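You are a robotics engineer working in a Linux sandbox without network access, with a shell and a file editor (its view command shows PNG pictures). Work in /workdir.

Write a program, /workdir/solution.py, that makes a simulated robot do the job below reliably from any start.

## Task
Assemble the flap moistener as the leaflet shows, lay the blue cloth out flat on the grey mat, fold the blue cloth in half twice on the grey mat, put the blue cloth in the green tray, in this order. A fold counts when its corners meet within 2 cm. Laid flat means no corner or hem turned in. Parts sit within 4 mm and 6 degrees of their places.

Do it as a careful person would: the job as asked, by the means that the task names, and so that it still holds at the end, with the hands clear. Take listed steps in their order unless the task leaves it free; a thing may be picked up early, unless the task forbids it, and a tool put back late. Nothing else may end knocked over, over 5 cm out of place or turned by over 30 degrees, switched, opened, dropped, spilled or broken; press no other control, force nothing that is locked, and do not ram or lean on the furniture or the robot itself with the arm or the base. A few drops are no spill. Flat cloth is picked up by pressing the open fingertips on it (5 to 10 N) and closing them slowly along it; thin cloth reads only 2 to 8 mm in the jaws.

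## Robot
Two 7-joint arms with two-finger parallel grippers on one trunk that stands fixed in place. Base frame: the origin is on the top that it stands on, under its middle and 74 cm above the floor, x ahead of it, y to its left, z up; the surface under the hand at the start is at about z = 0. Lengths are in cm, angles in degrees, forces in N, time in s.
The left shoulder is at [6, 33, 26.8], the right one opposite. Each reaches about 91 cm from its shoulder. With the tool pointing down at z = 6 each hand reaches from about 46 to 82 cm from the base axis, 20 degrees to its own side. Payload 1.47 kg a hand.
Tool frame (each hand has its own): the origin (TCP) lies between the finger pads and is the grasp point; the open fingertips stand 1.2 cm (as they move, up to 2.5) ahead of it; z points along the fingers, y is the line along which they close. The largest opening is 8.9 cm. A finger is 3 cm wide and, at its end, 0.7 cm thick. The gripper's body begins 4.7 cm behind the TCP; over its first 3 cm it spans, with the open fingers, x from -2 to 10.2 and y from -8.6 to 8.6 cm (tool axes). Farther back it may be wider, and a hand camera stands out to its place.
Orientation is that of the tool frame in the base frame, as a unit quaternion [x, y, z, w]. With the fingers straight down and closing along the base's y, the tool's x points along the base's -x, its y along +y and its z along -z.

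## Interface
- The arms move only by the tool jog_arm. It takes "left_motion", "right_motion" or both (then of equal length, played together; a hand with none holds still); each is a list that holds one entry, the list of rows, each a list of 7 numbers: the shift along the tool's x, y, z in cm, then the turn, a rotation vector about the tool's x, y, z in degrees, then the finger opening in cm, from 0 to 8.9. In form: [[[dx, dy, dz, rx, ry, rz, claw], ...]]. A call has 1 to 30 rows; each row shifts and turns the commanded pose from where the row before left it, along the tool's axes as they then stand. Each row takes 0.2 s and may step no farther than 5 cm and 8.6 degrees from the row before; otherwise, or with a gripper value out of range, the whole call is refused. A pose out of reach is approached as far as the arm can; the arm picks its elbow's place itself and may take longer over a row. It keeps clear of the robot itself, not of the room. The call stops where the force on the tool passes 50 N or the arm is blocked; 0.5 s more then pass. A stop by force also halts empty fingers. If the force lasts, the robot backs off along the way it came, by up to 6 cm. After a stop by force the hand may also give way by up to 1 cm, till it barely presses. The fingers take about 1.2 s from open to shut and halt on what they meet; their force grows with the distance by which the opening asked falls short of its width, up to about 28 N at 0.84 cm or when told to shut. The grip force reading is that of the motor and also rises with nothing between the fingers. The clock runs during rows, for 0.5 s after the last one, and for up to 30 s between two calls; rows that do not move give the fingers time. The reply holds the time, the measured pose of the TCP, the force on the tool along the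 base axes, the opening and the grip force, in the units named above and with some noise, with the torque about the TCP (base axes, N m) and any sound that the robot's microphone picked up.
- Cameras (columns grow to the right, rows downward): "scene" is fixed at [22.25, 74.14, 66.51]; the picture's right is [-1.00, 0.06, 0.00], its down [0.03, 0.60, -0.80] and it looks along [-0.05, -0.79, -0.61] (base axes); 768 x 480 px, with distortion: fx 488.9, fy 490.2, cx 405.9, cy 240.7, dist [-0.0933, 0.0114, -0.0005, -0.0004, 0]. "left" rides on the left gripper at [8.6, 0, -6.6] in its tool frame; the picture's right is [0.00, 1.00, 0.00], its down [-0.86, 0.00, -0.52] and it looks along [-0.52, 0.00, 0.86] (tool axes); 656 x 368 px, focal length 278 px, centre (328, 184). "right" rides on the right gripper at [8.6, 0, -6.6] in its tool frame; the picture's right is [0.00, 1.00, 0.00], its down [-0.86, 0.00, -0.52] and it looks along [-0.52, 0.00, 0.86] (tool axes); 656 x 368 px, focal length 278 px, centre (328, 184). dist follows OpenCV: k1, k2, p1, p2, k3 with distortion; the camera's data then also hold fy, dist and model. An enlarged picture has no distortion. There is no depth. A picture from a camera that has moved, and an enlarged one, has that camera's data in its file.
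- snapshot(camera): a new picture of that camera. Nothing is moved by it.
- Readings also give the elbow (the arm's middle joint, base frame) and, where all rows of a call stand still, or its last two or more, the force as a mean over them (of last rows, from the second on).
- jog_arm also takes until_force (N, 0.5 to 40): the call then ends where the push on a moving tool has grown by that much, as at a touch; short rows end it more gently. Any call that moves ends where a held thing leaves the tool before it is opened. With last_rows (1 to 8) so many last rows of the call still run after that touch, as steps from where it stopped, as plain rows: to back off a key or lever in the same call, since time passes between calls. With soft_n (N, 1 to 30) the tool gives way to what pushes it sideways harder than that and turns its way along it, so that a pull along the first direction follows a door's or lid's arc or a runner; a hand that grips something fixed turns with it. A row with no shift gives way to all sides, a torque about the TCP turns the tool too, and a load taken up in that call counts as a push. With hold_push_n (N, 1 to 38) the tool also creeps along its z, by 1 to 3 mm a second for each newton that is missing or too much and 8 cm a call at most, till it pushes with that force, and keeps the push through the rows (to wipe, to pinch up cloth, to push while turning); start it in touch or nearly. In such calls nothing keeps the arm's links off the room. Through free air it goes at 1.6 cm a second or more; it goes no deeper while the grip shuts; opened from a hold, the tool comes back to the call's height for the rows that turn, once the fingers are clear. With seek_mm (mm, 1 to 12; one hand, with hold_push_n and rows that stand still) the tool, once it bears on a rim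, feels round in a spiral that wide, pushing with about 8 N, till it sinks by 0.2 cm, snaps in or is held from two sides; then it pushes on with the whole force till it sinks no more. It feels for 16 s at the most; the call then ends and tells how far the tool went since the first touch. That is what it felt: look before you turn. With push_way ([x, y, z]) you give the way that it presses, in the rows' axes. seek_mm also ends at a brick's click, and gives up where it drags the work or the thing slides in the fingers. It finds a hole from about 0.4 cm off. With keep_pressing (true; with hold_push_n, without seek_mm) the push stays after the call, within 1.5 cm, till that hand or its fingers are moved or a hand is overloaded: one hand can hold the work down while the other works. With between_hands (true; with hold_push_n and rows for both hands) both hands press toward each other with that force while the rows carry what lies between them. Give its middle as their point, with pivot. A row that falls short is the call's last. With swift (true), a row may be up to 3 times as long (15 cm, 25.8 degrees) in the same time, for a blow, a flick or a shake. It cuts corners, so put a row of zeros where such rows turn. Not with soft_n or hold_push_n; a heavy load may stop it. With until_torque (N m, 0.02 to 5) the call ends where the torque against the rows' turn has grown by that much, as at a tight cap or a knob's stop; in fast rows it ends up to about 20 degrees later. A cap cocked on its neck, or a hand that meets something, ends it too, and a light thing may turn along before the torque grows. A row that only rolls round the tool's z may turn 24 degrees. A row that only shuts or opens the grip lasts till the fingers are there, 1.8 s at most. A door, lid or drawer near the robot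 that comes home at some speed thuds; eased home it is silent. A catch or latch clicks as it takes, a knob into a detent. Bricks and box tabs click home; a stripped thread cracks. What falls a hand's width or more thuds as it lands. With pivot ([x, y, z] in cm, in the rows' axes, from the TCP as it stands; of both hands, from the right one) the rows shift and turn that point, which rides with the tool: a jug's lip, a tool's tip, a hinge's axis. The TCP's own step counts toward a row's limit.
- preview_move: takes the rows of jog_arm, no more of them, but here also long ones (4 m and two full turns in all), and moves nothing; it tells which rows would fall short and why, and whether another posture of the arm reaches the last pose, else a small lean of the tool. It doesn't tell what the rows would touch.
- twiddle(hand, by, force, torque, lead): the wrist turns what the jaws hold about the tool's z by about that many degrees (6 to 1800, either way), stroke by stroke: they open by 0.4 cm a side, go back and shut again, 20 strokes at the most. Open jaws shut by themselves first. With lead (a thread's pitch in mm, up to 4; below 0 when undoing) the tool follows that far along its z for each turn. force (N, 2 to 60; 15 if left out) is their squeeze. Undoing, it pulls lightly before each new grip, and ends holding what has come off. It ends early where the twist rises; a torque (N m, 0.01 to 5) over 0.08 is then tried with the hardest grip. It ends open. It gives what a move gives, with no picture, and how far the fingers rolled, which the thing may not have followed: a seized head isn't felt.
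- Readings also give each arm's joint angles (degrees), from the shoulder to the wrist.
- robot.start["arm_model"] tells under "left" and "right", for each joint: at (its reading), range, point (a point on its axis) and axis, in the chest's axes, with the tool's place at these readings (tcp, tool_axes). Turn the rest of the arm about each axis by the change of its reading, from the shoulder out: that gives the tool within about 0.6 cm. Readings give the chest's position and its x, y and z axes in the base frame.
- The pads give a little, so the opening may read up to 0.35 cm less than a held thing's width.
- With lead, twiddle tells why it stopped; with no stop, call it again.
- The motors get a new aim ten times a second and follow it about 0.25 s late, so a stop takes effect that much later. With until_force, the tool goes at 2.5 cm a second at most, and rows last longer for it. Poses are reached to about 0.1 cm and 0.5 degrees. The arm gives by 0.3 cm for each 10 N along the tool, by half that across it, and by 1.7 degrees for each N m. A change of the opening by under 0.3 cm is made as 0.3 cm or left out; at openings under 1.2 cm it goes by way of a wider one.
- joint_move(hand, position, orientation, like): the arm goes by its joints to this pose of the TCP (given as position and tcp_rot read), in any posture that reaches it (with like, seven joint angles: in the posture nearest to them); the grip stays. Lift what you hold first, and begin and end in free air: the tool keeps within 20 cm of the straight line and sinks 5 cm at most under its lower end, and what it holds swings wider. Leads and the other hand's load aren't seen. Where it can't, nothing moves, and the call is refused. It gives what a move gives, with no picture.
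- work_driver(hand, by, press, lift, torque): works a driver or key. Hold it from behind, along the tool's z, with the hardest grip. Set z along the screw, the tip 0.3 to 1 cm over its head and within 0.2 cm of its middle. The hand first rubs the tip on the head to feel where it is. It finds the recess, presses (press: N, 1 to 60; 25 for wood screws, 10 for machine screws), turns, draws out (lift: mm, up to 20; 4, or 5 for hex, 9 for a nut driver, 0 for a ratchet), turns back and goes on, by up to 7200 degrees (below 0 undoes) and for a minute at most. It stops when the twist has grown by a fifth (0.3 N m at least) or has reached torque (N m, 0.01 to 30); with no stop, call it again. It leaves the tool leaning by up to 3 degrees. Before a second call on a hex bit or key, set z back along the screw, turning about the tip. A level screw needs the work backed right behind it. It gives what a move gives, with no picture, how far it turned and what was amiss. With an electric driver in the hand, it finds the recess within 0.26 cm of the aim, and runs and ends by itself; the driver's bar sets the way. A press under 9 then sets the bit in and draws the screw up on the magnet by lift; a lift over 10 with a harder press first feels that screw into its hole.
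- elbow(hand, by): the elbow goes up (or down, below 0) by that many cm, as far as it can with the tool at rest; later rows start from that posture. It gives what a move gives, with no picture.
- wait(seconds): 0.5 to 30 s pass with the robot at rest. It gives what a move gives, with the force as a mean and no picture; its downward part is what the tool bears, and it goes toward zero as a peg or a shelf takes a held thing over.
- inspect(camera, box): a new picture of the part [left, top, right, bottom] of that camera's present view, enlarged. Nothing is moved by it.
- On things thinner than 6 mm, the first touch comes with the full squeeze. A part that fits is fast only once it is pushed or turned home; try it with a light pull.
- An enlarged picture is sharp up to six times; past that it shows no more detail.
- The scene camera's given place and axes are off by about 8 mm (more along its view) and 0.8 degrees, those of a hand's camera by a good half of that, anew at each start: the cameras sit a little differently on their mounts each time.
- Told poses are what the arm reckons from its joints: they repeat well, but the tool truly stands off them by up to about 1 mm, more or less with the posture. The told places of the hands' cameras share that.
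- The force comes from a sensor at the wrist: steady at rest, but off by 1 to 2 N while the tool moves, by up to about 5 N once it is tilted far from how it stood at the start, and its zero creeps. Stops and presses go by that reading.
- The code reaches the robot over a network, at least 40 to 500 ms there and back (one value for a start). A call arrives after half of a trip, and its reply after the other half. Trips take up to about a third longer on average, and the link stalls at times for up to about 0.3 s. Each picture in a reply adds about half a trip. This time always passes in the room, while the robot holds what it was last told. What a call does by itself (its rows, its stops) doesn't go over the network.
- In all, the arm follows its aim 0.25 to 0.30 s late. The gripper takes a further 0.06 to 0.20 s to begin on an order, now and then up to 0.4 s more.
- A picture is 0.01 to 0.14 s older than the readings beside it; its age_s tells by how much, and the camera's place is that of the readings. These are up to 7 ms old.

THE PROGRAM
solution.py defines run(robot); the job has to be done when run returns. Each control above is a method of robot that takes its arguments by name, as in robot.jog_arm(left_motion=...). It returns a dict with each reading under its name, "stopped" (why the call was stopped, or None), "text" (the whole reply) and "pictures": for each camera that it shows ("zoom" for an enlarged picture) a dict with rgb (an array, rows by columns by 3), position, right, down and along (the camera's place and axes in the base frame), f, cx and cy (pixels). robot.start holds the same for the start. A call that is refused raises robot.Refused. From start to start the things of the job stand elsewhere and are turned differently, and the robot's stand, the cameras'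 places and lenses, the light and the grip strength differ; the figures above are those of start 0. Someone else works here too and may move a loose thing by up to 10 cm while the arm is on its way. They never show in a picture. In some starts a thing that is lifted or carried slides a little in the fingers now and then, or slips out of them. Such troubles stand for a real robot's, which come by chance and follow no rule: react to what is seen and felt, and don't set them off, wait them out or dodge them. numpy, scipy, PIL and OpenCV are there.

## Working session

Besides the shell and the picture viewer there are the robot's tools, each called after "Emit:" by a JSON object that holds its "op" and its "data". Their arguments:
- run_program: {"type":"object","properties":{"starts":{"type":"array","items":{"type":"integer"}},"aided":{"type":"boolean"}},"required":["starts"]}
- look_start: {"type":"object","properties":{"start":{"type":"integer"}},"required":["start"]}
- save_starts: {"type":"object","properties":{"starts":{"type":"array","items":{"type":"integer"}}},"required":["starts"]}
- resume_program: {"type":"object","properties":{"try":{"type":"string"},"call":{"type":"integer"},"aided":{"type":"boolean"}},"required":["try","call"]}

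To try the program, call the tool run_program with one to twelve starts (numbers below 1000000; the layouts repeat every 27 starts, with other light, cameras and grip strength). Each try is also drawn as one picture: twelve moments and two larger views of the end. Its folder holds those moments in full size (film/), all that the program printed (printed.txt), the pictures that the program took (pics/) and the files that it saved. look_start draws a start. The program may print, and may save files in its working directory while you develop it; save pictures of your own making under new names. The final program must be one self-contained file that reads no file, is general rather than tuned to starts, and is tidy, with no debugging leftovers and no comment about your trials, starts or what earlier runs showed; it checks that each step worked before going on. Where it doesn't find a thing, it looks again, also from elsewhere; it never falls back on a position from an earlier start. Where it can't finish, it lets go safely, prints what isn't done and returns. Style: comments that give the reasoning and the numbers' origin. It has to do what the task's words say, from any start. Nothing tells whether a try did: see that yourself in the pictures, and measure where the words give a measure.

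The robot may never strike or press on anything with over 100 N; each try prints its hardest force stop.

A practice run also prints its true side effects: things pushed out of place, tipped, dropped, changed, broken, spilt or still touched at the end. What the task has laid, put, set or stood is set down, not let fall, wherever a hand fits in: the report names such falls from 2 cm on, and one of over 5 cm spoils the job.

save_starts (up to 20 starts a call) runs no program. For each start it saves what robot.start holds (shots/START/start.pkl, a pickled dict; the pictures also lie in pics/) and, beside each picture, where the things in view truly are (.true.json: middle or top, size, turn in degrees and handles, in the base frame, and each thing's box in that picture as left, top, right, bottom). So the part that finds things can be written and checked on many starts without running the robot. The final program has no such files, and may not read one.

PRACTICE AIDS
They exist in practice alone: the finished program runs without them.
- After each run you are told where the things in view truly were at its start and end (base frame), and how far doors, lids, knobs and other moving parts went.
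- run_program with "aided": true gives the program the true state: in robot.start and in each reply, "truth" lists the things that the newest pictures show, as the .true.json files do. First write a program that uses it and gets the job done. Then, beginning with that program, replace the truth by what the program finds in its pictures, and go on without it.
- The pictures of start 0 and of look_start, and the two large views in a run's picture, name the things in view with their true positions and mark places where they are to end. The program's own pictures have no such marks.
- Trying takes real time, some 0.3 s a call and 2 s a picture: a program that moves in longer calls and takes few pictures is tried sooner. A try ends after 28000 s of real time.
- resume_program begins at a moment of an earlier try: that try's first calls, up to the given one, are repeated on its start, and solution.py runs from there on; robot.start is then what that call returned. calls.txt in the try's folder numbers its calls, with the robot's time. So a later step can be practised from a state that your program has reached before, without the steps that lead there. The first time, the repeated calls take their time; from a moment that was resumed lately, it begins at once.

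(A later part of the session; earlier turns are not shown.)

```bash
cd /workdir; cat src/i_assemble.py
```

```text
# ---------------------------------------------------------------------------------------------
# Assembling the moistener
# ---------------------------------------------------------------------------------------------

HOVER = 6.5      # from this far over a grasp the hand's camera has the part in mid picture
LIFT = 1.3       # parts are carried this low, so that one that slips out comes to no harm
LYING = (9, 9, 0.2, 0.6, 0.6, 30)      # spreads for a part that lies on the level
ASKEW = (9, 9, 1.0, 8, 8, 30)          # and for one that may have landed on something


def grasp_pose(part, origin, side, pitch):
    """The tool's pose with the jaws shut on a part whose origin is there."""
    r = hand_down(side, pitch)
    return origin + UP * part.grip - r[:, 2] * tip_lead(part.width), r


def sides_for(part, yaw):
    """The headings of the camera with which a hand holds a part in line with this yaw."""
    return (yaw + 90, yaw - 90) if part.round else (yaw, yaw + 180)


class Assembly:
    """The leaflet's steps: the well on the foot, then wick, roller and collar on the well."""

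    def __init__(self, rig, mat, views):
        self.rig, self.mat = rig, mat
        self.foot, self.well, self.wick, self.roller, self.collar = self.parts = (
            Foot(), Well(), Wick(), Roller(), Collar())
        self.built, known = [self.foot], []
        self.tried = []          # (part, arm, side): after a failure, another way goes first
        for part in (self.foot, self.well, self.wick, self.collar, self.roller):
            part.put(*search(views, part, (28, 0), 70, known)[0][1:])
            known.append(part)
        self.rig.obstacles["chock"] = Box(self.roller.p, self.roller.yaw, 5.5, 5.5, 1.2)
        self.note()

    def note(self):
        self.rig.obstacles.update({part.name: part.box() for part in self.parts})

    def others(self, part):
        return [other for other in self.parts if other is not part]

    def bearer(self, part):
        return self.foot if part is self.well else self.well

    # ---- finding ----

    def sight(self, arm, part, spans, spreads=LYING, view=None):
        """Correct a part's pose from where the hand is; False if it is not there."""
        view = view or self.rig.look(arm, part.corners(spans[0]))
        spans = (*spans[:5], 0 if part.round else spans[5])
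        screens = [other for other in self.others(part) if dist(other.p, part.p) < 15
                   and not (part in self.built and other in self.built)]
        found = Fit(view, part, spreads, screens=screens).adopt(spans)
        self.note()
        return found

    def examine(self, part, spans, spreads=LYING):
        """Like sight(), with whichever idle hand gets the best view."""
        view = self.rig.look_down(part.corners(1.0), 25, enlarge=True)
        return self.sight(None, part, spans, spreads, view)

    def hunt(self, part):
        """Find a part that is not where it was: round that place first, then all over the top."""
        last, views, tried = at(part.p, 0), [], []
        taken = [other for other in self.others(part) if other not in self.built]
        rounds = [[last], [last], [last + at(22 * way(a), 0) for a in (0, 90, 180, 270)]]
        for spots, reach in zip(rounds, (16, 25, 50)):
            for spot in spots:
                try:
                    views.append(self.rig.look_down(
                        Box(spot, 0, 16, 16, 1).corners()[::2], 45,
                        not_from=views[-1].pose()[0] if views else None))
                except Trouble:
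                    continue
            for score, xy, yaw in search(views, part, last, reach, taken)[:3] if views else ():
                if score < 0.12 or any(dist(xy, other) < 1.5 for other in tried):
                    continue
                tried.append(xy)
                part.put(xy, yaw, part.p[2] if part in self.built else None)
                try:
                    if self.examine(part, (2, 2, 0, 0, 0, 18), ASKEW):
                        return
                except Trouble:
                    continue
            part.put(last, part.yaw, part.p[2])
        raise Trouble(f"the {part.name} is not to be found")

    def find(self, part):
        """Find a part anew: where it was left, askew on its place if it was lost over that, or
        wherever it has got to."""
        last, bearer = (part.p, part.yaw, part.p[2]), self.bearer(part)
        places, seat = [last], self.seat_of(part)
        if dist(part.p[:2], seat[:2]) < 7:
            places.append((seat, bearer.yaw, seat[2] + 0.6))
        for place in places:
            part.put(*place)
            with contextlib.suppress(Trouble):
                # The well's bare rim passes for a collar, but for one that lies too deep.
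                if self.examine(part, (2, 2, 0.8, 0, 0, 18), ASKEW) and (
                        dist(part.p[:2], seat[:2]) > 2.5 or part.p[2] > seat[2] - 0.5):
                    return
        part.put(*last[:2])
        self.hunt_base()
        self.hunt(part)

    def hunt_base(self):
        """Find the foot, with what stands on it; the well shows best once it is there."""
        lead = self.built[min(len(self.built) - 1, 1)]
        if not self.examine(lead, (2, 2, 0, 0, 0, 18)):
            self.hunt(lead)
        self.align(lead)

    def align(self, lead):
        """Have the parts that are built so far stand where this one of them is seen."""
        for part in self.built:
            part.put(lead.p, lead.yaw, 0 if part is self.foot else self.seat_of(part)[2])
        self.note()

    def seat_of(self, part):
        return self.bearer(part).p + UP * part.seat

    # ---- choosing a hand ----

    def room(self, arm, part, origin, side, pitch, skip):
        """The clearance for taking or leaving a part there, and for hovering over that place."""
        (p, r), least = grasp_pose(part, origin, side, pitch), 2.5
        other = self.rig.fixed_bulk(self.rig.other(arm))
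        for rise in (0, HOVER):
            room, q = self.rig.best_posture(arm, p + UP * rise, r, part.width + part.spare, skip,
                                            other)
            if q is None:
                return room
            least = min(least, room)
        return least - max(abs(q[6]) - 110, 0) / 40

    def placings(self, arm, part, pitch, seat, yaw):
        """(clearance, side) of the better way round for this hand to put a part in its place."""
        skip = [other.name for other in (part, *self.built, self.well)]
        return max((self.room(arm, part, seat, side, pitch, skip)
                    - abs(wrap(side - side_of(arm.r))) / 900 * arm.busy, side)
                   for side in sides_for(part, yaw))

    def takings(self, part):
        """{(arm, pitch): (clearance, side)} for the ways to take a part where it lies."""
        sides = range(0, 360, 30) if part.round else (part.yaw, part.yaw + 180)
        skip = [part.name] + [other.name for other in self.built if dist(other.p, part.p) < 4]
        skip += ["chock"] * (part is self.roller)
        return {(arm, pitch): max((self.room(arm, part, part.p, side, pitch, skip) - abs(pitch) / 30
                                   - self.tried.count((part, arm, round(side / 45) % 8)) / 2, side)
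                                  for side in sides)
                for arm in self.rig.arms.values() for pitch in part.pitches}

    def best_way(self, part, takings, seat, yaw):
        """(clearance, arm, side, pitch) of the best way to take a part and put it in place."""
        best = (-99.0, None, 0, 0)
        for (arm, pitch), (room, side) in sorted(takings.items(), key=lambda item: -item[1][0]):
            if room > best[0]:
                room = min(room, self.placings(arm, part, pitch, seat, yaw)[0] - abs(pitch) / 30)
                best = max(best, (room, arm, side, pitch), key=lambda way_: way_[0])
        return best

    # ---- sliding ----

    def make_room(self):
        """Slide the foot a little if the hands cannot work at it, or if it is in the cloth's way."""
        foot, rest = self.foot, self.parts[1:]
        takings = {part: self.takings(part) for part in rest}
        limits = {part: min(max(takings[part].values())[0], 1.3) for part in rest}

        def lack(xy):
            """How much less room the hands have at a foot there than they have anyway."""
            return max(limits[part] - self.best_way(
                part, takings[part], at(xy, part.seat + (part is not self.well)), foot.yaw)[0]
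                for part in rest)

        # The flat cloth may need the end of the mat that is farthest from the mast.
        along = way(self.mat[2]) * np.sign(way(self.mat[2]) @ self.mat[:2])
        bed = Box(self.mat[:2] + along * (MAT_SIZE[0] - CLOTH_SIDE) / 2, self.mat[2], CLOTH_SIDE, CLOTH_SIDE, 1)

        def crowding(xy):
            return max(12 - bed.distance(at(xy, 0.5)[None])[0], 0) / 6

        for _ in range(3):
            now = max(lack(foot.p), 0) + crowding(foot.p)
            if now < 0.5:
                return
            slides = []
            for wall, aside in itertools.product(range(0, 360, 90), (0, 25, -25)):
                for length in (3, 6, 9, 13):
                    end = foot.p[:2] + length * way(foot.yaw + wall + aside)
                    lane = self.lane(foot, end)
                    if lane < 0:
                        break
                    cost = (max(lack(end), 0) + length / 30 + abs(aside) / 100 + max(1.3 - lane, 0)
                            + max(crowding(end), (25 - dist(end, self.mat[:2])) / 6))
                    # The foot is heavy, so the fingertips draw it by a wall of its pocket.
                    slides.append((cost, end, way(foot.yaw + wall) * (1.9 if wall % 180 else 3.3)))
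            if not any(cost < now and self.slide(foot, end, offset)
                       for cost, end, offset in sorted(slides, key=lambda slide: slide[0])[:6]):
                return
            self.hunt_base()

    def draw_out(self, part, now):
        """Slide a part that is hemmed in to where a hand has more room than `now`, if there is any."""
        lying, ends = part.p, []
        for bearing, length in itertools.product(range(0, 360, 30), (4, 8)):
            end = lying[:2] + length * way(bearing)
            if self.lane(part, end) > 0.8:
                part.p = at(end, lying[2])
                room = self.best_way(part, self.takings(part), self.seat_of(part), self.bearer(part).yaw)[0]
                ends.append((min(room, 1.5) - length / 20, end))
                part.p = lying
        return any(room > now + 0.7 and self.slide(part, end)
                   for room, end in sorted(ends, key=lambda end: -end[0])[:4])

    def lane(self, part, end):
        """The least gap to other things that a part has at the end and midway of a slide."""
        rim = part.outline[::3, :3] @ part.r.T * (1, 1, 0) + UP * 0.9
        points = np.vstack([rim + at(part.p[:2] + (end - part.p[:2]) * s, 0) for s in (0.5, 1)])
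        return self.rig.free(points, [part.name])

    def slide(self, part, end, offset=np.zeros(2)):
        """Draw a part to `end` with the shut fingertips pressed on it, this far off its middle.

        False if no hand can. Between the well's high walls the fingers have to stand upright.
        """
        rig, walled = self.rig, dist(part.p[:2], self.well.p[:2]) < 2.5
        start = at(part.p[:2] + offset, part.p[2] + part.floor)
        shift, high = at(end - part.p[:2] + unit(offset) * 0.3, 0), UP * (8 if walled else 4)
        along = heading(offset) if offset.any() else (self.well if walled else part).yaw
        skip, options = [other.name for other in self.parts if dist(other.p, part.p) < 4], []
        for arm, side, lean in itertools.product(
                rig.arms.values(), range(90, 450, 180 if offset.any() else 90), LEANS[:1] if walled else LEANS):
            p, r, _ = tip_pose(start, along + side, 0, lean)
            other = rig.fixed_bulk(rig.other(arm))
            room = min(rig.best_posture(arm, p + step, r, 0, skip, other)[0] for step in (0 * UP, high, shift))
            options.append((min(room, 2) - np.linalg.norm(lean) / 30 - (side % 180 == 0) / 3, arm, p, r))
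        room, arm, p, r = max(options, key=lambda option: option[0])
        if room < -1:
            return False
        rig.travel(arm, p + high, r, 0, skip)
        rig.move(arm, p + (5.5 if walled else 1.2) * UP)
        rig.move(arm, p - 0.5 * UP, step=0.25, until_force=2.5)
        if arm.p[2] - p[2] < 0.95:
            rig.move(arm, arm.aim_p + shift, step=0.4, hold_push_n=3)
            part.p = at(end, part.p[2])
        rig.move(arm, arm.aim_p + at(unit(offset) * -0.4, 0.4))
        rig.move(arm, arm.aim_p + high + 2 * UP, step=1.5)
        self.note()
        return True

    # ---- taking and placing ----

    def take(self, part):
        """Pick a part up; returns the arm and its pitch."""
        rig = self.rig
        for _ in range(4):
            room, arm, side, pitch = self.best_way(part, self.takings(part), self.seat_of(part),
                                                   self.bearer(part).yaw)
            if room < -0.7 and part.p[2] < 0.5 and part is not self.roller and self.draw_out(part, room):
                self.find(part)
                continue
            if room < -1.5:
                raise Trouble(f"no hand can take the {part.name} to its place")
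            p, r = grasp_pose(part, part.p, side, pitch)
            self.tried.append((part, arm, round(side / 45) % 8))
            rig.travel(arm, p + HOVER * UP, r, part.width + part.spare)
            before, yaw = part.p, part.yaw
            if not self.sight(arm, part, (2, 2, 0, 0, 0, 18), LYING if part.p[2] < 0.5 else ASKEW):
                self.hunt(part)
            elif dist(before, part.p) < 1.2 and (part.round or abs(wrap(yaw - part.yaw)) < 10):
                break
        else:
            raise Trouble(f"the {part.name} does not stay put")
        p, r = grasp_pose(part, part.p, side + (0 if part.round else wrap(part.yaw - yaw)), pitch)
        rig.move(arm, p + UP * (part.size[2] - part.grip + 1.0), r)
        if rig.move(arm, p, step=0.4, until_force=4):
            raise Trouble(f"the fingers met something beside the {part.name}")
        rig.settle(arm, p, r, 0.08)
        # Asking for 1 cm less than the width gives the full squeeze.
        rig.move(arm, claw=part.width - 1.0)
        if not -0.6 < arm.opening - part.width < 0.35:
            raise Trouble(f"the jaws did not shut on the {part.name}")
        arm.busy, self.held = True, (arm.r.T @ (part.p - arm.p), arm.r.T @ part.r)
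        unladen = arm.force[2]
        if rig.move(arm, p + UP * (LIFT + 1.2 * (part is self.roller)), step=0.8):
            raise Trouble(f"the {part.name} slipped")
        # The collar weighs 0.6 N; the well, which is as wide, over 3 with what is in it.
        if part is self.collar and part.p[2] > 3 and unladen - arm.force[2] > 2.0:
            rig.move(arm, p, step=0.3, until_force=6)
            rig.move(arm, claw=part.width + part.spare)
            arm.busy = False
            rig.move(arm, p + HOVER * UP, step=1.5)
            self.hunt(part)
            raise Trouble("the well came up in the collar's stead")
        return arm, pitch

    def follow_hand(self, arm, part):
        part.p, part.r = arm.p + arm.r @ self.held[0], arm.r @ self.held[1]

    def carry(self, arm, part, origin, side, pitch):
        """Bring the held part's origin to a place, as low over the top as the things allow."""
        self.follow_hand(arm, part)
        hull = part.hull()[::4]
        r = hand_down(side, pitch)
        self.rig.travel(arm, origin - r @ self.held[0], r, skip=[part.name],
                        load=[np.c_[(hull - arm.p) @ arm.r, np.zeros(len(hull))]])

    def free_spot(self, arm, part, near, lengths, side, pitch):
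        """The spot of the top nearest the held part, at one of these lengths from a point."""
        self.follow_hand(arm, part)
        hull = (part.hull()[::4] - part.p) @ arm.r @ hand_down(side, pitch).T
        things = [thing for name, thing in self.rig.obstacles.items() if name != part.name]
        for length in lengths:
            spots = [at(near[:2] + length * way(bearing), 0) for bearing in range(0, 360, 15)]
            for spot in sorted(spots, key=lambda spot: dist(spot, part.p)):
                if (min(thing.distance(hull + spot).min() for thing in things) > 1.2
                        and self.room(arm, part, spot + UP * LIFT, side, pitch, [part.name]) > 1):
                    return spot
        return None

    def see_held(self, arm, part):
        """Measure how the part sits in the fingers now: it may have slid or turned in them."""
        self.follow_hand(arm, part)
        view, fits = self.rig.look(arm, part.corners(1.2)), []
        for sink, spans in ((0, (0.6, 0, 0.6, 0, 9, 0)), (1.2, (2.0, 0, 1.8, 0, 30, 0))):
            part.p = part.p + sink * arm.r[:, 2]
            fit = Fit(view, part, (3, 0.1, 1.0, 0.7, 12, 0.7), arm.r)
            if fit.adopt(spans):
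                fits.append((fit.share - sink / 20, arm.r.T @ (part.p - arm.p), arm.r.T @ part.r))
            self.follow_hand(arm, part)
            if fit.share > 0.75:
                break
        if not fits:
            raise Trouble(f"the {part.name} is not seen in the fingers")
        self.held = max(fits, key=lambda fitted: fitted[0])[1:]
        self.follow_hand(arm, part)

    def aim(self, arm, part, origin, yaw):
        """The tool's pose that has the held part level, in line with this yaw and its origin there."""
        along = part.r[:, 0]
        if part.round:
            along = np.cross(np.cross(part.r[:, 2], arm.r[:, 1]), part.r[:, 2])
        top = np.cross(along, np.cross(UP, along)) if part is self.roller else part.r[:, 2]
        want = at(way(heading(along) + wrap(yaw - heading(along), 180)), 0)
        swing = Rotation.align_vectors([want, UP], [unit(along), unit(top)])[0].as_matrix()
        half = part.size[2] / 2
        return origin + UP * half + swing @ (arm.p - part.middle()), swing @ arm.r

    def place(self, arm, part, pitch):
        """Set the held part into its place and let go."""
        rig, bearer = self.rig, self.bearer(part)
        for attempt in range(5):
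            room, side = self.placings(arm, part, pitch, self.seat_of(part), bearer.yaw)
            if room < -1.5:
                raise Trouble(f"this hand cannot put the {part.name} in its place")
            beside = self.free_spot(arm, part, bearer.p, (8, 10, 12, 14), side, pitch)
            if beside is not None and dist(part.p[:2], bearer.p[:2]) > 15:
                self.carry(arm, part, beside + UP * LIFT, side, pitch)
                self.see_held(arm, part)
            # Held a little high and back, the part leaves its place open to the camera.
            self.carry(arm, part, at(bearer.p[:2] - way(side) * (1.5 if room > 1.5 else 0),
                                     bearer.p[2] + part.entry + 2.5), side, pitch)
            self.see_held(arm, part)
            view = rig.look(arm, bearer.corners(1.0))
            view.hide(part.hull())
            screens = [other for other in self.built if other is not bearer]
            fit = Fit(view, bearer, LYING, screens=screens, least=0.25)
            if not fit.adopt((0.4, 0.4, 0, 0, 0, 3)):
                if beside is not None:
                    self.carry(arm, part, beside + UP * LIFT, side, pitch)
                self.hunt_base()
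                continue
            seat = self.seat_of(part)
            p, r = self.aim(arm, part, seat, bearer.yaw)
            upright = grasp_pose(part, seat, side_of(r), pitch)
            if dist(p, upright[0]) > (0.75 if part.round else 1.6) or np.linalg.norm(
                    rotvec(r.T @ upright[1])) > (9 if part.round else 18):
                raise Trouble(f"the {part.name} has slid too far in the fingers")
            if self.insert(arm, part, p, r):
                return
        raise Trouble(f"the {part.name} does not go into its place")

    def insert(self, arm, part, p, r):
        """Lower the held part to its place; there let go and rise. False if it is held up."""
        rig, over = self.rig, p + UP * (part.entry - part.seat + 0.5)
        if rig.move(arm, at(over, arm.aim_p[2]), r, step=1.5) or rig.move(arm, over, step=1.5):
            raise Trouble(f"the {part.name} slipped")
        rig.settle(arm, over, r)
        stopped = rig.move(arm, p + UP * (part.short - 0.15), step=0.15, until_force=5)
        if stopped and "left the tool" in stopped:
            raise Trouble(f"the {part.name} slipped")
        if arm.p[2] - p[2] > part.short + 0.3:
            rig.move(arm, over + 1.5 * UP, step=1.5)
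            return False
        if stopped:
            rig.move(arm, arm.p + 0.05 * UP)
        opening = part.width + (0.3 if part.round else part.spare)
        rig.jog({arm: [(arm.aim_p, arm.aim_r, opening)]})
        arm.busy = False
        rig.move(arm, over + UP * (0.5 - part.grip), step=0.8)
        rig.move(arm, p + UP * (HOVER + 1), claw=part.width + part.spare)
        return True

    def in_place(self, part, arm=None):
        """Look whether a part sits in its place, to better than the task's 4 mm and 6 degrees."""
        bearer = self.bearer(part)
        view = (self.rig.look(arm, bearer.corners(1.0)) if arm else
                self.rig.look_down(bearer.corners(1.0), 25, enlarge=True))
        part.put(bearer.p, bearer.yaw, self.seat_of(part)[2])
        if part.round:
            # Only the wick's top shows, which tells little of its height and lean. But down in the
            # well it can only lie level, so what matters is whether it lies in the middle.
            if not Fit(view, bearer, LYING).adopt((0.8, 0.8, 0, 0, 0, 6)):
                return False
            part.put(bearer.p, bearer.yaw, self.seat_of(part)[2])
            fit = Fit(view, part, (9, 9, 0.06, 0.5, 0.5, 30), screens=self.built, least=0.3)
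            return fit.adopt((1.6, 1.6, 0, 0, 0, 0)) and dist(part.p, self.seat_of(part)) < 0.36
        seen = Fit(view, part, (9, 9, 0.6, 4, 4, 30), screens=self.built, least=0.3).adopt(
            (1.6, 1.6, 0.8, 0, 0, 12))
        miss = part.middle() - self.seat_of(part) - UP * part.size[2] / 2
        lean = abs(part.r[2, 0]) if part is self.roller else np.hypot(*part.r[:2, 2])
        # The other parts lie level at the right height only when they are in their places.
        return (seen and np.hypot(*miss[:2]) < 0.5 and abs(miss[2]) < 0.3 and lean < np.radians(4)
                and abs(wrap(part.yaw - bearer.yaw, 180)) < 4)

    def let_go(self, part):
        """After trouble: set down whatever is still held, and take the hands away."""
        for arm in self.rig.arms.values():
            if arm.busy:
                if arm.opening > part.width - 0.7:
                    self.set_down(arm, part)
                self.follow_hand(arm, part)
                part.put(part.p, part.yaw)
            with contextlib.suppress(Trouble):
                self.rig.move(arm, at(arm.aim_p, max(arm.aim_p[2], 9)), step=2)
        self.note()
        self.rig.regroup()

    def set_down(self, arm, part):
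        """Stand the held part on the nearest free spot of the top and open the jaws."""
        rig, side = self.rig, side_of(arm.r)
        self.follow_hand(arm, part)
        with contextlib.suppress(Trouble):
            spot = self.free_spot(arm, part, part.p, (0, 4, 8, 12, 16, 22), side, 0)
            if spot is not None and dist(spot[:2], part.p[:2]) > 1:
                self.carry(arm, part, at(spot, part.p[2] + 2), side, 0)
                self.follow_hand(arm, part)
            rig.move(arm, *self.aim(arm, part, at(part.p, min(part.p[2], 3)), part.yaw), step=2)
        with contextlib.suppress(Trouble):
            rig.move(arm, at(arm.aim_p, 0), step=0.3, until_force=4)
        rig.jog({arm: [(arm.aim_p, arm.aim_r, part.width + part.spare)]})

    def add(self, part):
        """One step of the leaflet, done anew until the part is seen in its place."""
        for attempt in range(8):
            try:
                if attempt:
                    self.find(part)
                if part.round and dist(part.p, self.seat_of(part)) < 1.9:
                    # The jaws cannot get round a wick that lies in the well: they push it instead.
                    arm = None
                    if not self.in_place(part) and not self.slide(part, self.well.p[:2]):
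                        raise Trouble("no hand can get at the wick")
                else:
                    arm, pitch = self.take(part)
                    self.place(arm, part, pitch)
                if self.in_place(part, arm) or self.in_place(part):
                    self.built.append(part)
                    return self.align(self.well)
                print(f"{part.name}: not seen in its place; looking again")
            except Trouble as trouble:
                print(f"{part.name}: {trouble}; looking again")
                self.let_go(part)
        raise Trouble(f"the {part.name} is not in its place")

    def build(self):
        self.hunt_base()
        self.make_room()
        for part in self.parts[1:]:
            self.add(part)
```

```bash
cd /workdir; cat src/c_robot.py; cat dev/exp34.py; cat dev/go.sh dev/last.sh
```

```text
# The robot's guard stops an arm this much sooner before these links of the other (preview_move).
GUARD_MARGINS = np.array([2.0, 1.4, 1.4, 0, 0, 0, 0])
FAR_SWUNG = 65.0         # an elbow that the robot has swung farther is raised before a long way
AMPLE_ROOM = 4.0         # more clearance than this is worth nothing


class Rig:
    """Both arms, with what is known of the things round them."""

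    def __init__(self, robot):
        self.robot = robot
        self.arms = {name: Arm(name, robot.start) for name in HANDS}
        self.obstacles = {"wall": Wall((200, 0), (1, 0))}      # far off, until it has been found
        # Each arm's base, which stays where it is in any posture.
        self.trunks = {arm: self.bulk(arm)[:arm.first[2]] for arm in self.arms.values()}

    def other(self, arm):
        return self.arms["left" if arm.name == "right" else "right"]

    # ---- clearance ----

    def clearance(self, arm, q, opening, skip=(), other=None, load=()):
        """The least gap of the arm in posture q to the room, the mast, itself and `other`.

        `other` holds the other arm's spheres and `load` those of held things, in tool axes.
        Gaps to the robot count 1 cm less, as its own guard keeps about that margin. The elbow
        needs more room at the wall: the robot swings it aside, most of all when it is fully bent.
        """
        if q is None:
            return -99.0
        own, first = arm.spheres(q, opening, load), arm.first
        moving, hand = own[first[2]:], own[first[7]:]
        body = hand[:BODY_SPHERES]
        least = min(AMPLE_ROOM, gap(moving, MAST) - 1.0, gap(hand, own[:first[4]]) - 1.0,
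                    gap(own[first[6]:first[7]], own[:first[3]]),
                    (body[:, 2] - body[:, 3]).min() + 1.0,
                    self.elbow_room(arm, own) - 2.0 - max(q[3] - 160, 0) / 2)
        if other is not None:
            least = min(least, gap(moving, other) - 1.0)
        if len(arm.halts) > 1:
            # One halt may be chance. After two, plans keep 5 cm or 30 degrees away from the pose.
            p, r = arm.pose(q)
            if sum(dist(p, there) < 5 and np.vdot(r, axes) > 2.7 for there, axes in arm.halts[-10:]) > 1:
                least = min(least, 0.0)
        things = [thing for name, thing in self.obstacles.items() if name not in skip]
        spans = cdist(np.reshape([thing.centre for thing in things], (-1, 3)), moving[:, :3])
        for thing, span in zip(things, (spans - moving[:, 3]).min(axis=1)):
            if span - thing.radius < least:
                least = min(least, (thing.distance(moving[:, :3]) - moving[:, 3]).min())
        return float(least)

    def elbow_room(self, arm, own):
        """How far the upper arm and the forearm, among an arm's spheres, are from the wall."""
        elbow = own[arm.first[2]:arm.first[5]]
        return (self.obstacles["wall"].distance(elbow[:, :3]) - elbow[:, 3]).min()

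    def free(self, points, skip=()):
        """How far something that lay on these points would be from things, robot and the top's edge."""
        feet = np.vstack([MAST[:1]] + [arm.shape[:1] for arm in self.arms.values()])
        edge = WALL_FROM_MAT + EDGE_FROM_MAT - self.obstacles["wall"].distance(points).max()
        return min(gap(np.c_[points, np.zeros(len(points))], feet), edge,
                   *(thing.distance(points).min() for name, thing in self.obstacles.items()
                     if name not in skip))

    def bulk(self, arm, q=None, opening=None):
        """All of an arm's spheres, as it stands or in posture q, for the other arm to keep off."""
        own = arm.spheres(arm.q if q is None else q, arm.claw if opening is None else opening)
        own[:len(arm.link_of), 3] += GUARD_MARGINS[arm.link_of]
        return own

    def best_posture(self, arm, p, r, opening, skip=(), other=None, enough=2.5):
        """(clearance, posture) for a pose; the elbow swings aside only where that gains room."""
        best = (-99.0, None)
        for swing in (0, 30, -30, 55, -55):
            q = arm.posture(p, r, swing)
            room = self.clearance(arm, q, opening, skip, other)
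            room = min(room, enough) - abs(swing) / 40 if swing else room
            if room > best[0]:
                best = (room, q)
            if best[0] >= enough - abs(swing) / 40 or (q is None and dist(p[:2], arm.base) > 30):
                break
        return best

    # ---- calls ----

    def take(self, reply):
        for arm in self.arms.values():
            arm.read(reply)
        return reply

    def raise_elbow(self, arm):
        with contextlib.suppress(self.robot.Refused):
            self.take(self.robot.elbow(hand=arm.name, by=25))

    def mind_elbow(self, arm, path):
        """How many of these rows may be run before the elbow's place has to be checked again.

        The robot picks that place without regard to the wall, and lets it wander by up to
        0.6 cm a row and 7 cm a call. So near the wall it is raised to its place every few rows.
        """
        def rooms(q):
            found = []
            for p, r, _ in path:
                near = arm.follow(p, r, q)
                q = q if near is None else near
                found.append(self.elbow_room(arm, arm.spheres(q, 0.0)))
            return np.array(found)

        room, upright = rooms(arm.q), arm.posture(arm.p, arm.r)
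        if room.min() < 7 and upright is not None and rooms(upright).min() > room.min() + 1:
            self.raise_elbow(arm)
            room = rooms(arm.q)
        if room[:2].min() < min(self.elbow_room(arm, arm.spheres(arm.q, 0.0)) - 0.2, 0.3):
            arm.halts += [path[0][:2]] * 2
            raise Trouble(f"the {arm.name} elbow would touch the wall")
        tight = np.flatnonzero(room < np.minimum(1 + 0.6 * np.arange(len(path)), 7))
        return max(tight[0], 2) if len(tight) else len(path)

    def jog(self, paths, **options):
        """Lead one or both hands through {arm: [(position, axes, opening), ...]}.

        Returns why the robot stopped, or None; raises Trouble where an arm fell short.
        """
        count = max(map(len, paths.values()))
        paths = {arm: path + path[-1:] * (count - len(path)) for arm, path in paths.items()}
        while any(paths.values()):
            count, motions = 30, {}
            for arm, path in paths.items() if "hold_push_n" not in options else ():
                safe = self.mind_elbow(arm, path[:30])
                count = count if options else min(count, safe)
            for arm, path in paths.items():
                rows = []
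                for p, r, claw in path[:count]:
                    rows.append([*(arm.aim_r.T @ (p - arm.aim_p)).tolist(),
                                 *rotvec(arm.aim_r.T @ r).tolist(), float(claw)])
                    arm.aim_p, arm.aim_r, arm.claw = p, r, claw
                motions[arm.name + "_motion"] = [rows]
            try:
                reply = self.take(self.robot.jog_arm(**motions, **options))
            except self.robot.Refused as refusal:
                for arm in paths:
                    arm.aim_p, arm.aim_r = arm.p, arm.r
                raise Trouble(f"a move was refused: {refusal}") from None
            short = "out of reach" in reply["text"]
            astray = [arm for arm in paths if dist(arm.aim_p, arm.p) > 0.7]
            for arm in paths:
                if short or arm in astray or reply["stopped"] or "hold_push_n" in options:
                    arm.aim_p, arm.aim_r = arm.p, arm.r
            if reply["stopped"]:
                return reply["stopped"]
            if short and astray:
                astray[0].halts += [(astray[0].p, astray[0].r), paths[astray[0]][-1][:2]]
                raise Trouble(f"the {astray[0].name} arm cannot reach its aim")
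            paths = {arm: path[count:] for arm, path in paths.items()}
        return None

    @staticmethod
    def line(start, end, step=4.0, count=None):
        """Poses along the straight way between two (position, axes, opening)."""
        (p0, r0, c0), (p1, r1, c1) = start, end
        swing = rotvec(r0.T @ r1)
        count = count or int(max(1, np.ceil(dist(p0, p1) / step),
                                 np.ceil(np.linalg.norm(swing) / 8.0)))
        return [(p0 + (np.asarray(p1) - p0) * s, r0 @ from_rotvec(swing * s), c0 + (c1 - c0) * s)
                for s in np.arange(1, count + 1) / count]

    def move(self, arm, p=None, r=None, claw=None, step=4.0, **options):
        """Go straight to a pose; what is left out stays as it is."""
        claw = arm.claw if claw is None else claw
        end = (arm.aim_p if p is None else np.asarray(p, float),
               arm.aim_r if r is None else r, claw)
        return self.jog({arm: self.line((arm.aim_p, arm.aim_r, claw), end, step)}, **options)

    def move_both(self, stations, step=3.0, **options):
        """Lead hands in step through stations, each {arm: (position, axes, opening)}."""
        now = {arm: (arm.aim_p, arm.aim_r, arm.claw) for arm in stations[0]}
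        paths = {arm: [] for arm in now}
        for station in stations:
            count = max(len(self.line(now[arm], station[arm], step)) for arm in now)
            for arm in now:
                paths[arm] += self.line(now[arm], station[arm], count=count)
            now = station
        return self.jog(paths, **options)

    def settle(self, arm, p, r, within=0.03):
        """Trim the pose until the joints report it: a plain move may end 1 mm and 0.5 deg off."""
        for _ in range(3):
            if dist(arm.p, p) < within and np.linalg.norm(rotvec(arm.r.T @ r)) < 0.3:
                break
            arm.aim_p, arm.aim_r = arm.p, arm.r
            self.move(arm, p, r)

    def repose(self, arm, q):
        """Bring the arm into posture q by its joints."""
        p, r = arm.pose(q)
        try:
            self.take(self.robot.joint_move(
                hand=arm.name, position=p.tolist(), like=q.tolist(),
                orientation=Rotation.from_matrix(r).as_quat().tolist()))
        except self.robot.Refused as refusal:
            raise Trouble(f"the {arm.name} arm cannot change its posture: {refusal}") from None
        arm.aim_p, arm.aim_r = (p, r) if dist(p, arm.p) < 0.5 else (arm.p, arm.r)

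    # ---- ways through the room ----

    def sweep(self, arm, q0, q1):
        """Postures from q0 to q1, so close together that each is one row from the last."""
        count = 1
        while True:
            qs = np.linspace(q0, q1, count + 1)
            poses = [arm.pose(q) for q in qs]
            worst = max(max(dist(a[0], b[0]) / 4.2, np.linalg.norm(rotvec(a[1].T @ b[1])) / 7.8)
                        for a, b in zip(poses, poses[1:]))
            if worst <= 1:
                return list(qs[1:])
            count = max(count + 1, int(count * worst))

    def climb(self, arm, q, height, drift):
        """Postures that take the tool up to this height, or None.

        Close to the robot it also drifts forward, out from under the shoulders.
        """
        p, r = arm.pose(q)
        top, qs = at(p[:2] + (drift * (p[0] < 22), 0), max(height, p[2])), [q]
        if dist(p, top) > 0.2:
            for point in np.linspace(p, top, int(np.ceil(dist(p, top) / 4)) + 1)[1:]:
                qs.append(arm.follow(point, r, qs[-1]))
                if qs[-1] is None:
                    return None
        return qs

    def route(self, arm, goal, opening, other, skip=(), load=()):
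        """Postures of the lowest safe way, up, across by the joints and down; or None."""
        def room(q):
            return self.clearance(arm, q, opening, skip, other, load)

        start = (arm.posture(arm.aim_p, arm.aim_r) if abs(arm.q[2]) > FAR_SWUNG else
                 arm.follow(arm.aim_p, arm.aim_r, arm.q))
        start = arm.q if start is None else start
        # Close to its ends the way may be as tight as they are.
        at_start, at_goal = min(room(start) - 0.5, 2.0), min(room(goal) - 0.5, 2.0)
        low = min(arm.p[2], arm.pose(goal)[0][2])
        best, heights = (-1.2, None), [h for h in (7, 9, 11, 14, 18, 24, 31, 38, 45) if h > low + 1]
        for drift, height in itertools.product((0, 12), [low] + heights):
            rise, fall = (self.climb(arm, q, height, drift) for q in (start, goal))
            if rise is None or fall is None:
                continue
            upright = min(min(map(room, rise)) - at_start, min(map(room, fall)) - at_goal)
            for across in self.crossings(arm, rise[-1], fall[-1]):
                if min(arm.pose(q)[0][2] for q in across) < min(height - 1.0, 14):
                    continue
                spare = min(upright, min(map(room, across)) - max(min(at_start, at_goal), 1.0))
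                if spare > best[0]:
                    best = (spare, rise[1:] + across + fall[-2::-1])
                if spare >= 0:
                    return best[1]
        return best[1]

    def crossings(self, arm, q0, q1):
        """Ways between two postures: direct, then bowed outward round the mast or the base."""
        middle = (q0 + q1) / 2
        p, r = arm.pose(middle)
        p[2] = max(p[2], min(arm.pose(q)[0][2] for q in (q0, q1)))
        out = at(unit(p[:2] - arm.base), 0)
        for shift in (0 * out, 6 * out, -6 * out, 12 * out, np.array([12.0, 0, 0])):
            via = arm.follow(p + shift, r, middle)
            if via is not None:
                yield self.sweep(arm, q0, via) + self.sweep(arm, via, q1)

    def fixed_bulk(self, arm):
        """The spheres of an arm that others must go round: an idle arm makes way but its base."""
        return self.bulk(arm) if arm.busy else self.trunks[arm]

    def make_way(self, arm, spheres, always=False):
        """Swing an idle arm aside, unless it is well clear of these spheres already."""
        def aside(q, enough):
            """The shoulder cannot get far, but its bulge can be turned away."""
            _, shoulder, rest = np.split(self.bulk(arm, q), arm.first[2:4])
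            return min(gap(rest, spheres), enough) + 5 * min(gap(shoulder[1:], spheres) - 3.0, 0)

        if arm.busy or (aside(arm.q, 8) == 8 and not always):
            return
        other, parks = self.bulk(self.other(arm)), []
        for bearing, radius in itertools.product(range(-135, 136, 15), (30, 40)):
            pose = at(arm.base + radius * way(bearing), 36), hand_down(bearing)
            q = arm.posture(*pose)
            if self.clearance(arm, q, FULL_OPEN, (), self.trunks[self.other(arm)]) > 3:
                parks.append((aside(q, 12) - np.abs(q - arm.q)[:4].max() / 30, q, pose))
        for _, q, pose in sorted(parks, key=lambda park: -park[0]):
            postures = self.route(arm, q, arm.opening, other)
            if postures is not None:
                return self.drive(arm, postures, (*pose, arm.claw))
        raise Trouble(f"the {arm.name} arm cannot make way")

    def regroup(self):
        """After trouble: lift both hands and park them well apart, to begin afresh from there."""
        for arm in self.arms.values():
            arm.busy = False
            self.withdraw(arm)
        waiting = sorted(self.arms.values(), key=lambda arm: -dist(arm.p[:2], arm.base))
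        for arm in waiting * 2:
            with contextlib.suppress(Trouble):
                if arm in waiting:
                    self.make_way(arm, self.bulk(self.other(arm)), always=True)
                    waiting.remove(arm)

    def travel(self, arm, p, r, claw=None, skip=(), load=(), also_clear=None):
        """Take the hand to a pose anywhere, round the known obstacles and the other arm."""
        claw = arm.claw if claw is None else claw
        p, widest, other = np.asarray(p, float), max(claw, arm.opening), self.other(arm)
        goal = self.best_posture(arm, p, r, claw, skip, self.fixed_bulk(other))[1]
        postures = None if goal is None else self.route(
            arm, goal, widest, self.fixed_bulk(other), skip, load)
        if postures is not None and not other.busy:
            swept = [self.bulk(arm, q, widest) for q in postures[::-2]]
            self.make_way(other, np.vstack(swept + ([] if also_clear is None else [also_clear])))
            postures = self.route(arm, goal, widest, self.bulk(other), skip, load)
        if postures is None:
            arm.halts.append((p, r))
            raise Trouble(f"the {arm.name} arm has no free way to {np.round(p)}")
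        self.drive(arm, postures, (p, r, claw))

    def drive(self, arm, postures, end):
        if abs(arm.q[2]) > FAR_SWUNG:
            self.raise_elbow(arm)
        path = [(*arm.pose(q), end[2]) for q in postures[:-1]] + [end]
        path = [pose for a, b in zip([(arm.aim_p, arm.aim_r, end[2])] + path, path)
                for pose in self.line(a, b, 4.8)]
        stopped = self.jog({arm: path})
        if stopped:
            raise Trouble(stopped)
        # The robot picks the elbow's place itself; bring it back where it has wandered.
        off = np.abs(arm.q - postures[-1])
        if (off[2] > 22 or off.max() > 90) and arm.p[2] > 12 and not arm.busy:
            with contextlib.suppress(Trouble):
                self.repose(arm, postures[-1])

    def withdraw(self, arm, height=12.0):
        """Take a hand up and out of a tight place, by short steps toward more room."""
        other = self.bulk(self.other(arm))
        steps = [3 * UP] + [at(way(angle) * 3, rise) for rise in (3, 0) for angle in range(0, 360, 45)]

        def room(p):
            return min(self.clearance(arm, arm.follow(p, arm.r, arm.q), arm.claw, (), other), 2.0)

        for _ in range(10):
            if arm.p[2] > height and room(arm.p) > 1:
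                return
            step = max(steps, key=lambda step: room(arm.p + step) + step[2] / 5)
            try:
                self.move(arm, arm.p + step, arm.r, until_force=8)
            except Trouble:
                steps = [other_step for other_step in steps if other_step is not step]

    # ---- looking ----

    def look(self, arm, points=None):
        """A view from this hand's camera; enlarged to these points, if any are given."""
        if points is None:
            picture = self.robot.snapshot(camera=arm.name)["pictures"][arm.name]
        else:
            box = arm.frame_round(points)
            picture = self.robot.inspect(camera=arm.name, box=box)["pictures"]["zoom"]
        own, other = arm.spheres(arm.q, arm.opening)[:arm.first[5]], self.other(arm)
        view = View(picture, arm, np.vstack([MAST, own, other.spheres(other.q, other.opening)]))
        if "leaflet" in self.obstacles:
            hide_leaflet(view, self.obstacles["leaflet"])
        return view

    def look_down(self, points, distance, enlarge=False, not_from=None):
        """Take an idle hand to where its camera shows these points well, and return its view."""
        middle, options = np.mean(points, axis=0), []
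        for arm in [arm for arm in self.arms.values() if not arm.busy]:
            other = self.fixed_bulk(self.other(arm))
            for side, tilt in itertools.product(range(0, 360, 30), (0, 12, 24)):
                # The fingers fill the foot of the picture, so the points go 7 degrees higher up.
                r = hand_down(side, CAMERA_LEAN - 7 - tilt)
                eye = middle - distance * (r @ turn((0, 1, 0), 7 - CAMERA_LEAN))[:, 2]
                p = eye - r @ CAMERA_AT
                q = arm.posture(p, r)
                room = self.clearance(arm, q, FULL_OPEN, (), other)
                if room < 1.5 or (not_from is not None and dist(eye, not_from) < distance / 4):
                    continue
                sight = np.vstack([beads(eye + (x - eye) * 0.3, x + UP * 2, 1.5) for x in points])
                robot = np.vstack([MAST, other, self.bulk(arm, q)[:arm.first[5]]])
                score = (min(room, 3) + min(gap(sight, robot), 0) - tilt / 20
                         - np.abs(q - arm.q).max() / 80 - max(abs(q[6]) - 110, 0) / 30)
                options.append((score, arm, p, r, sight))
        for _, arm, p, r, sight in sorted(options, key=lambda option: -option[0])[:4]:
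            try:
                self.travel(arm, p, r, FULL_OPEN, also_clear=sight)
                return self.look(arm, points if enlarge else None)
            except Trouble:
                continue
        raise Trouble(f"no hand gets a view of {np.round(middle)}")


V = dict(p=(7.0, 5.2), layers=3, tray=(18,), wider=(0.5, 1.0), z=1.0)
def offs(job, tag):
    job.rig.robot.snapshot(camera='scene'); k = Kc(); w = np.array(job.ways); D = np.linalg.norm(k[:, None] - k[None], axis=2); X = np.linalg.norm(k[:, None, :2] - k[None, :, :2], axis=2)
    log('  @@', tag, 'D %.1f xy %.1f' % (D.max(), X.max()), *['(%.1f %.1f z%.1f)' % (*(w @ (c[:2] - k[:, :2].mean(0))), c[2]) for c in k])
def last(tag): keep(cv2.imdecode(SPY[0].pics[-1]['pic']['png'], 1)[..., ::-1], tag)
def peek(job, tag):
    o = job.look(22, 0.7 + 0.4 * job.carried); job.ways = [max(normals_of(o.quad()), key=lambda n: n @ old) for old in job.ways]
    last(tag); offs(job, tag); log('    misfit %.1f inside %.1f' % (job.misfit(o), job.rig.obstacles['tray'].inside(o.quad()).min())); return o
def plan_k(self, quad, ways, floor):
    best, tray = (floor, None, None, None), self.rig.obstacles["tray"]
    corner = max(quad, key=lambda c: c @ sum(ways))
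    grip = Grip(corner, -unit(sum(ways)), V['p'], V['layers']); half = CLOTH_SIDE / 8 ** 0.5
    hang, ahead = 2 * half - grip.depth, half - grip.depth
    rim = ahead + tray.half[0] * 1.3
    for arm, side in itertools.product(self.arms, grip.sides):
        lifting = [*grip.spots(side), Spot(grip.xy + grip.inward * 2, 4, side), Spot(grip.xy + grip.inward * hang * 0.6, hang + 4, side)]
        most, lift = self.planner.plan([{arm: spot} for spot in lifting], best[0] + 0.05)
        for onward in map(way, heading(tray.axes[:, 0]) + np.arange(45, 360, 90)) if lift else ():
            end = tray.centre[:2] + onward * ahead
            swing = wrap(heading(onward) - heading(-grip.inward))
            laying = [Spot(end - onward * back, z, side + swing) for back, z in (V.get('lay') or (
                (rim + 2, hang + 7), (rim + 1, hang + 1), (rim - 4, hang - 1), (hang - 4, 9), (5.3, 5), (2.3, 3.5), (0, V['z'])))]
            edge = np.array([at(end - onward * (rim + 1) + left_of(onward) * s, 2) for s in (-3, 0, 3)])
            score, lay = self.planner.plan([{arm: spot} for spot in laying], best[0] + 0.05)
            score = min(score, most) - abs(swing) / 400 + min(self.rig.free(edge, ('tray',)) - 1, 0) / 2
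            if lay is not None and score > best[0]: best = (score, lift + lay, {arm: grip}, onward)
    return best
def carry_k(self, outline, poses, grips, onward):
    (arm, grip), ways = next(iter(grips.items())), self.ways
    self.pinch(grips, poses[:4], outline); self.rig.look(arm); last('shut %.2f' % arm.opening)
    for wider in V['wider'] + (None,):
        lying = {arm: (arm.aim_p + 0.5 * UP, arm.aim_r, 0)}
        self.lead(poses[2:3], 2.0); lb = self.left_behind(arm, grip); last('lift %s %.2f' % (lb, arm.opening))
        if not lb or wider is None: break
        self.lead([lying], 2.0); self.gather(arm, grip, poses[1][arm], [wider])
    self.lead(poses[3:4], 2.0); offs(self, 'hang')
    hanging = np.array([(0, 0, 16, 2.0), *((x, 0, 6, 2.0) for x in (-8, 0, 8))])
    self.rig.travel(arm, *poses[4][arm], load=[hanging]); self.centre = self.rig.obstacles["tray"].centre[:2]
    self.lead(poses[5:], 1.5); self.release([arm])
    self.begin(turned(ways, heading(onward) - heading(sum(ways)))); self.was_on_mat = self.carried = True
def run(robot):
    job = start_job(robot); job.planner.refresh(); log(V); k = Kc(); job.centre = np.array(SPY[0].T['blue cloth']['centre'][:2]); job.ways = V.get('ways', [way(0), way(90)])
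    o = peek(job, 'start'); job.was_on_mat = True
    if V.get('crease'):
        global CARRY_PINCH
        CARRY_PINCH = V['p']; _, poses, grips, onward = job.plan_next(o.quad(), job.ways, -2.5); job.carry(o, poses, grips, onward)
    else:
        s, *plan = plan_k(job, o.quad(), job.ways, -2.5); log('score', s); carry_k(job, o, *plan)
    o = peek(job, 'tray')
    for rest in V['tray']:
        c = max(o.quad(), key=lambda c: c @ sum(job.ways)); job.stroke(c, unit(o.centre - c), V.get('depth', 7.5), rest); o = peek(job, 'stroke %d' % rest)
#!/bin/bash
# go.sh exp.py 'overrides'
cd /workdir; echo -e "$2" > /tmp/over.py; dev/build.sh dev/clothlog.py dev/state.py dev/fl.py dev/$1 /tmp/over.py dev/tail.py
#!/bin/bash
cd /workdir; for R in $(ls runs | tail -${1:-1}); do echo "== $R"; grep -v "look truth\|release\|look area" runs/$R/log.txt | sed -e 's/ \[\[.*//' -e 's/\[ */[/g' -e 's/  */ /g' | cut -c1-200; done; cp runs/$R/peek.png view/a.png; date
```

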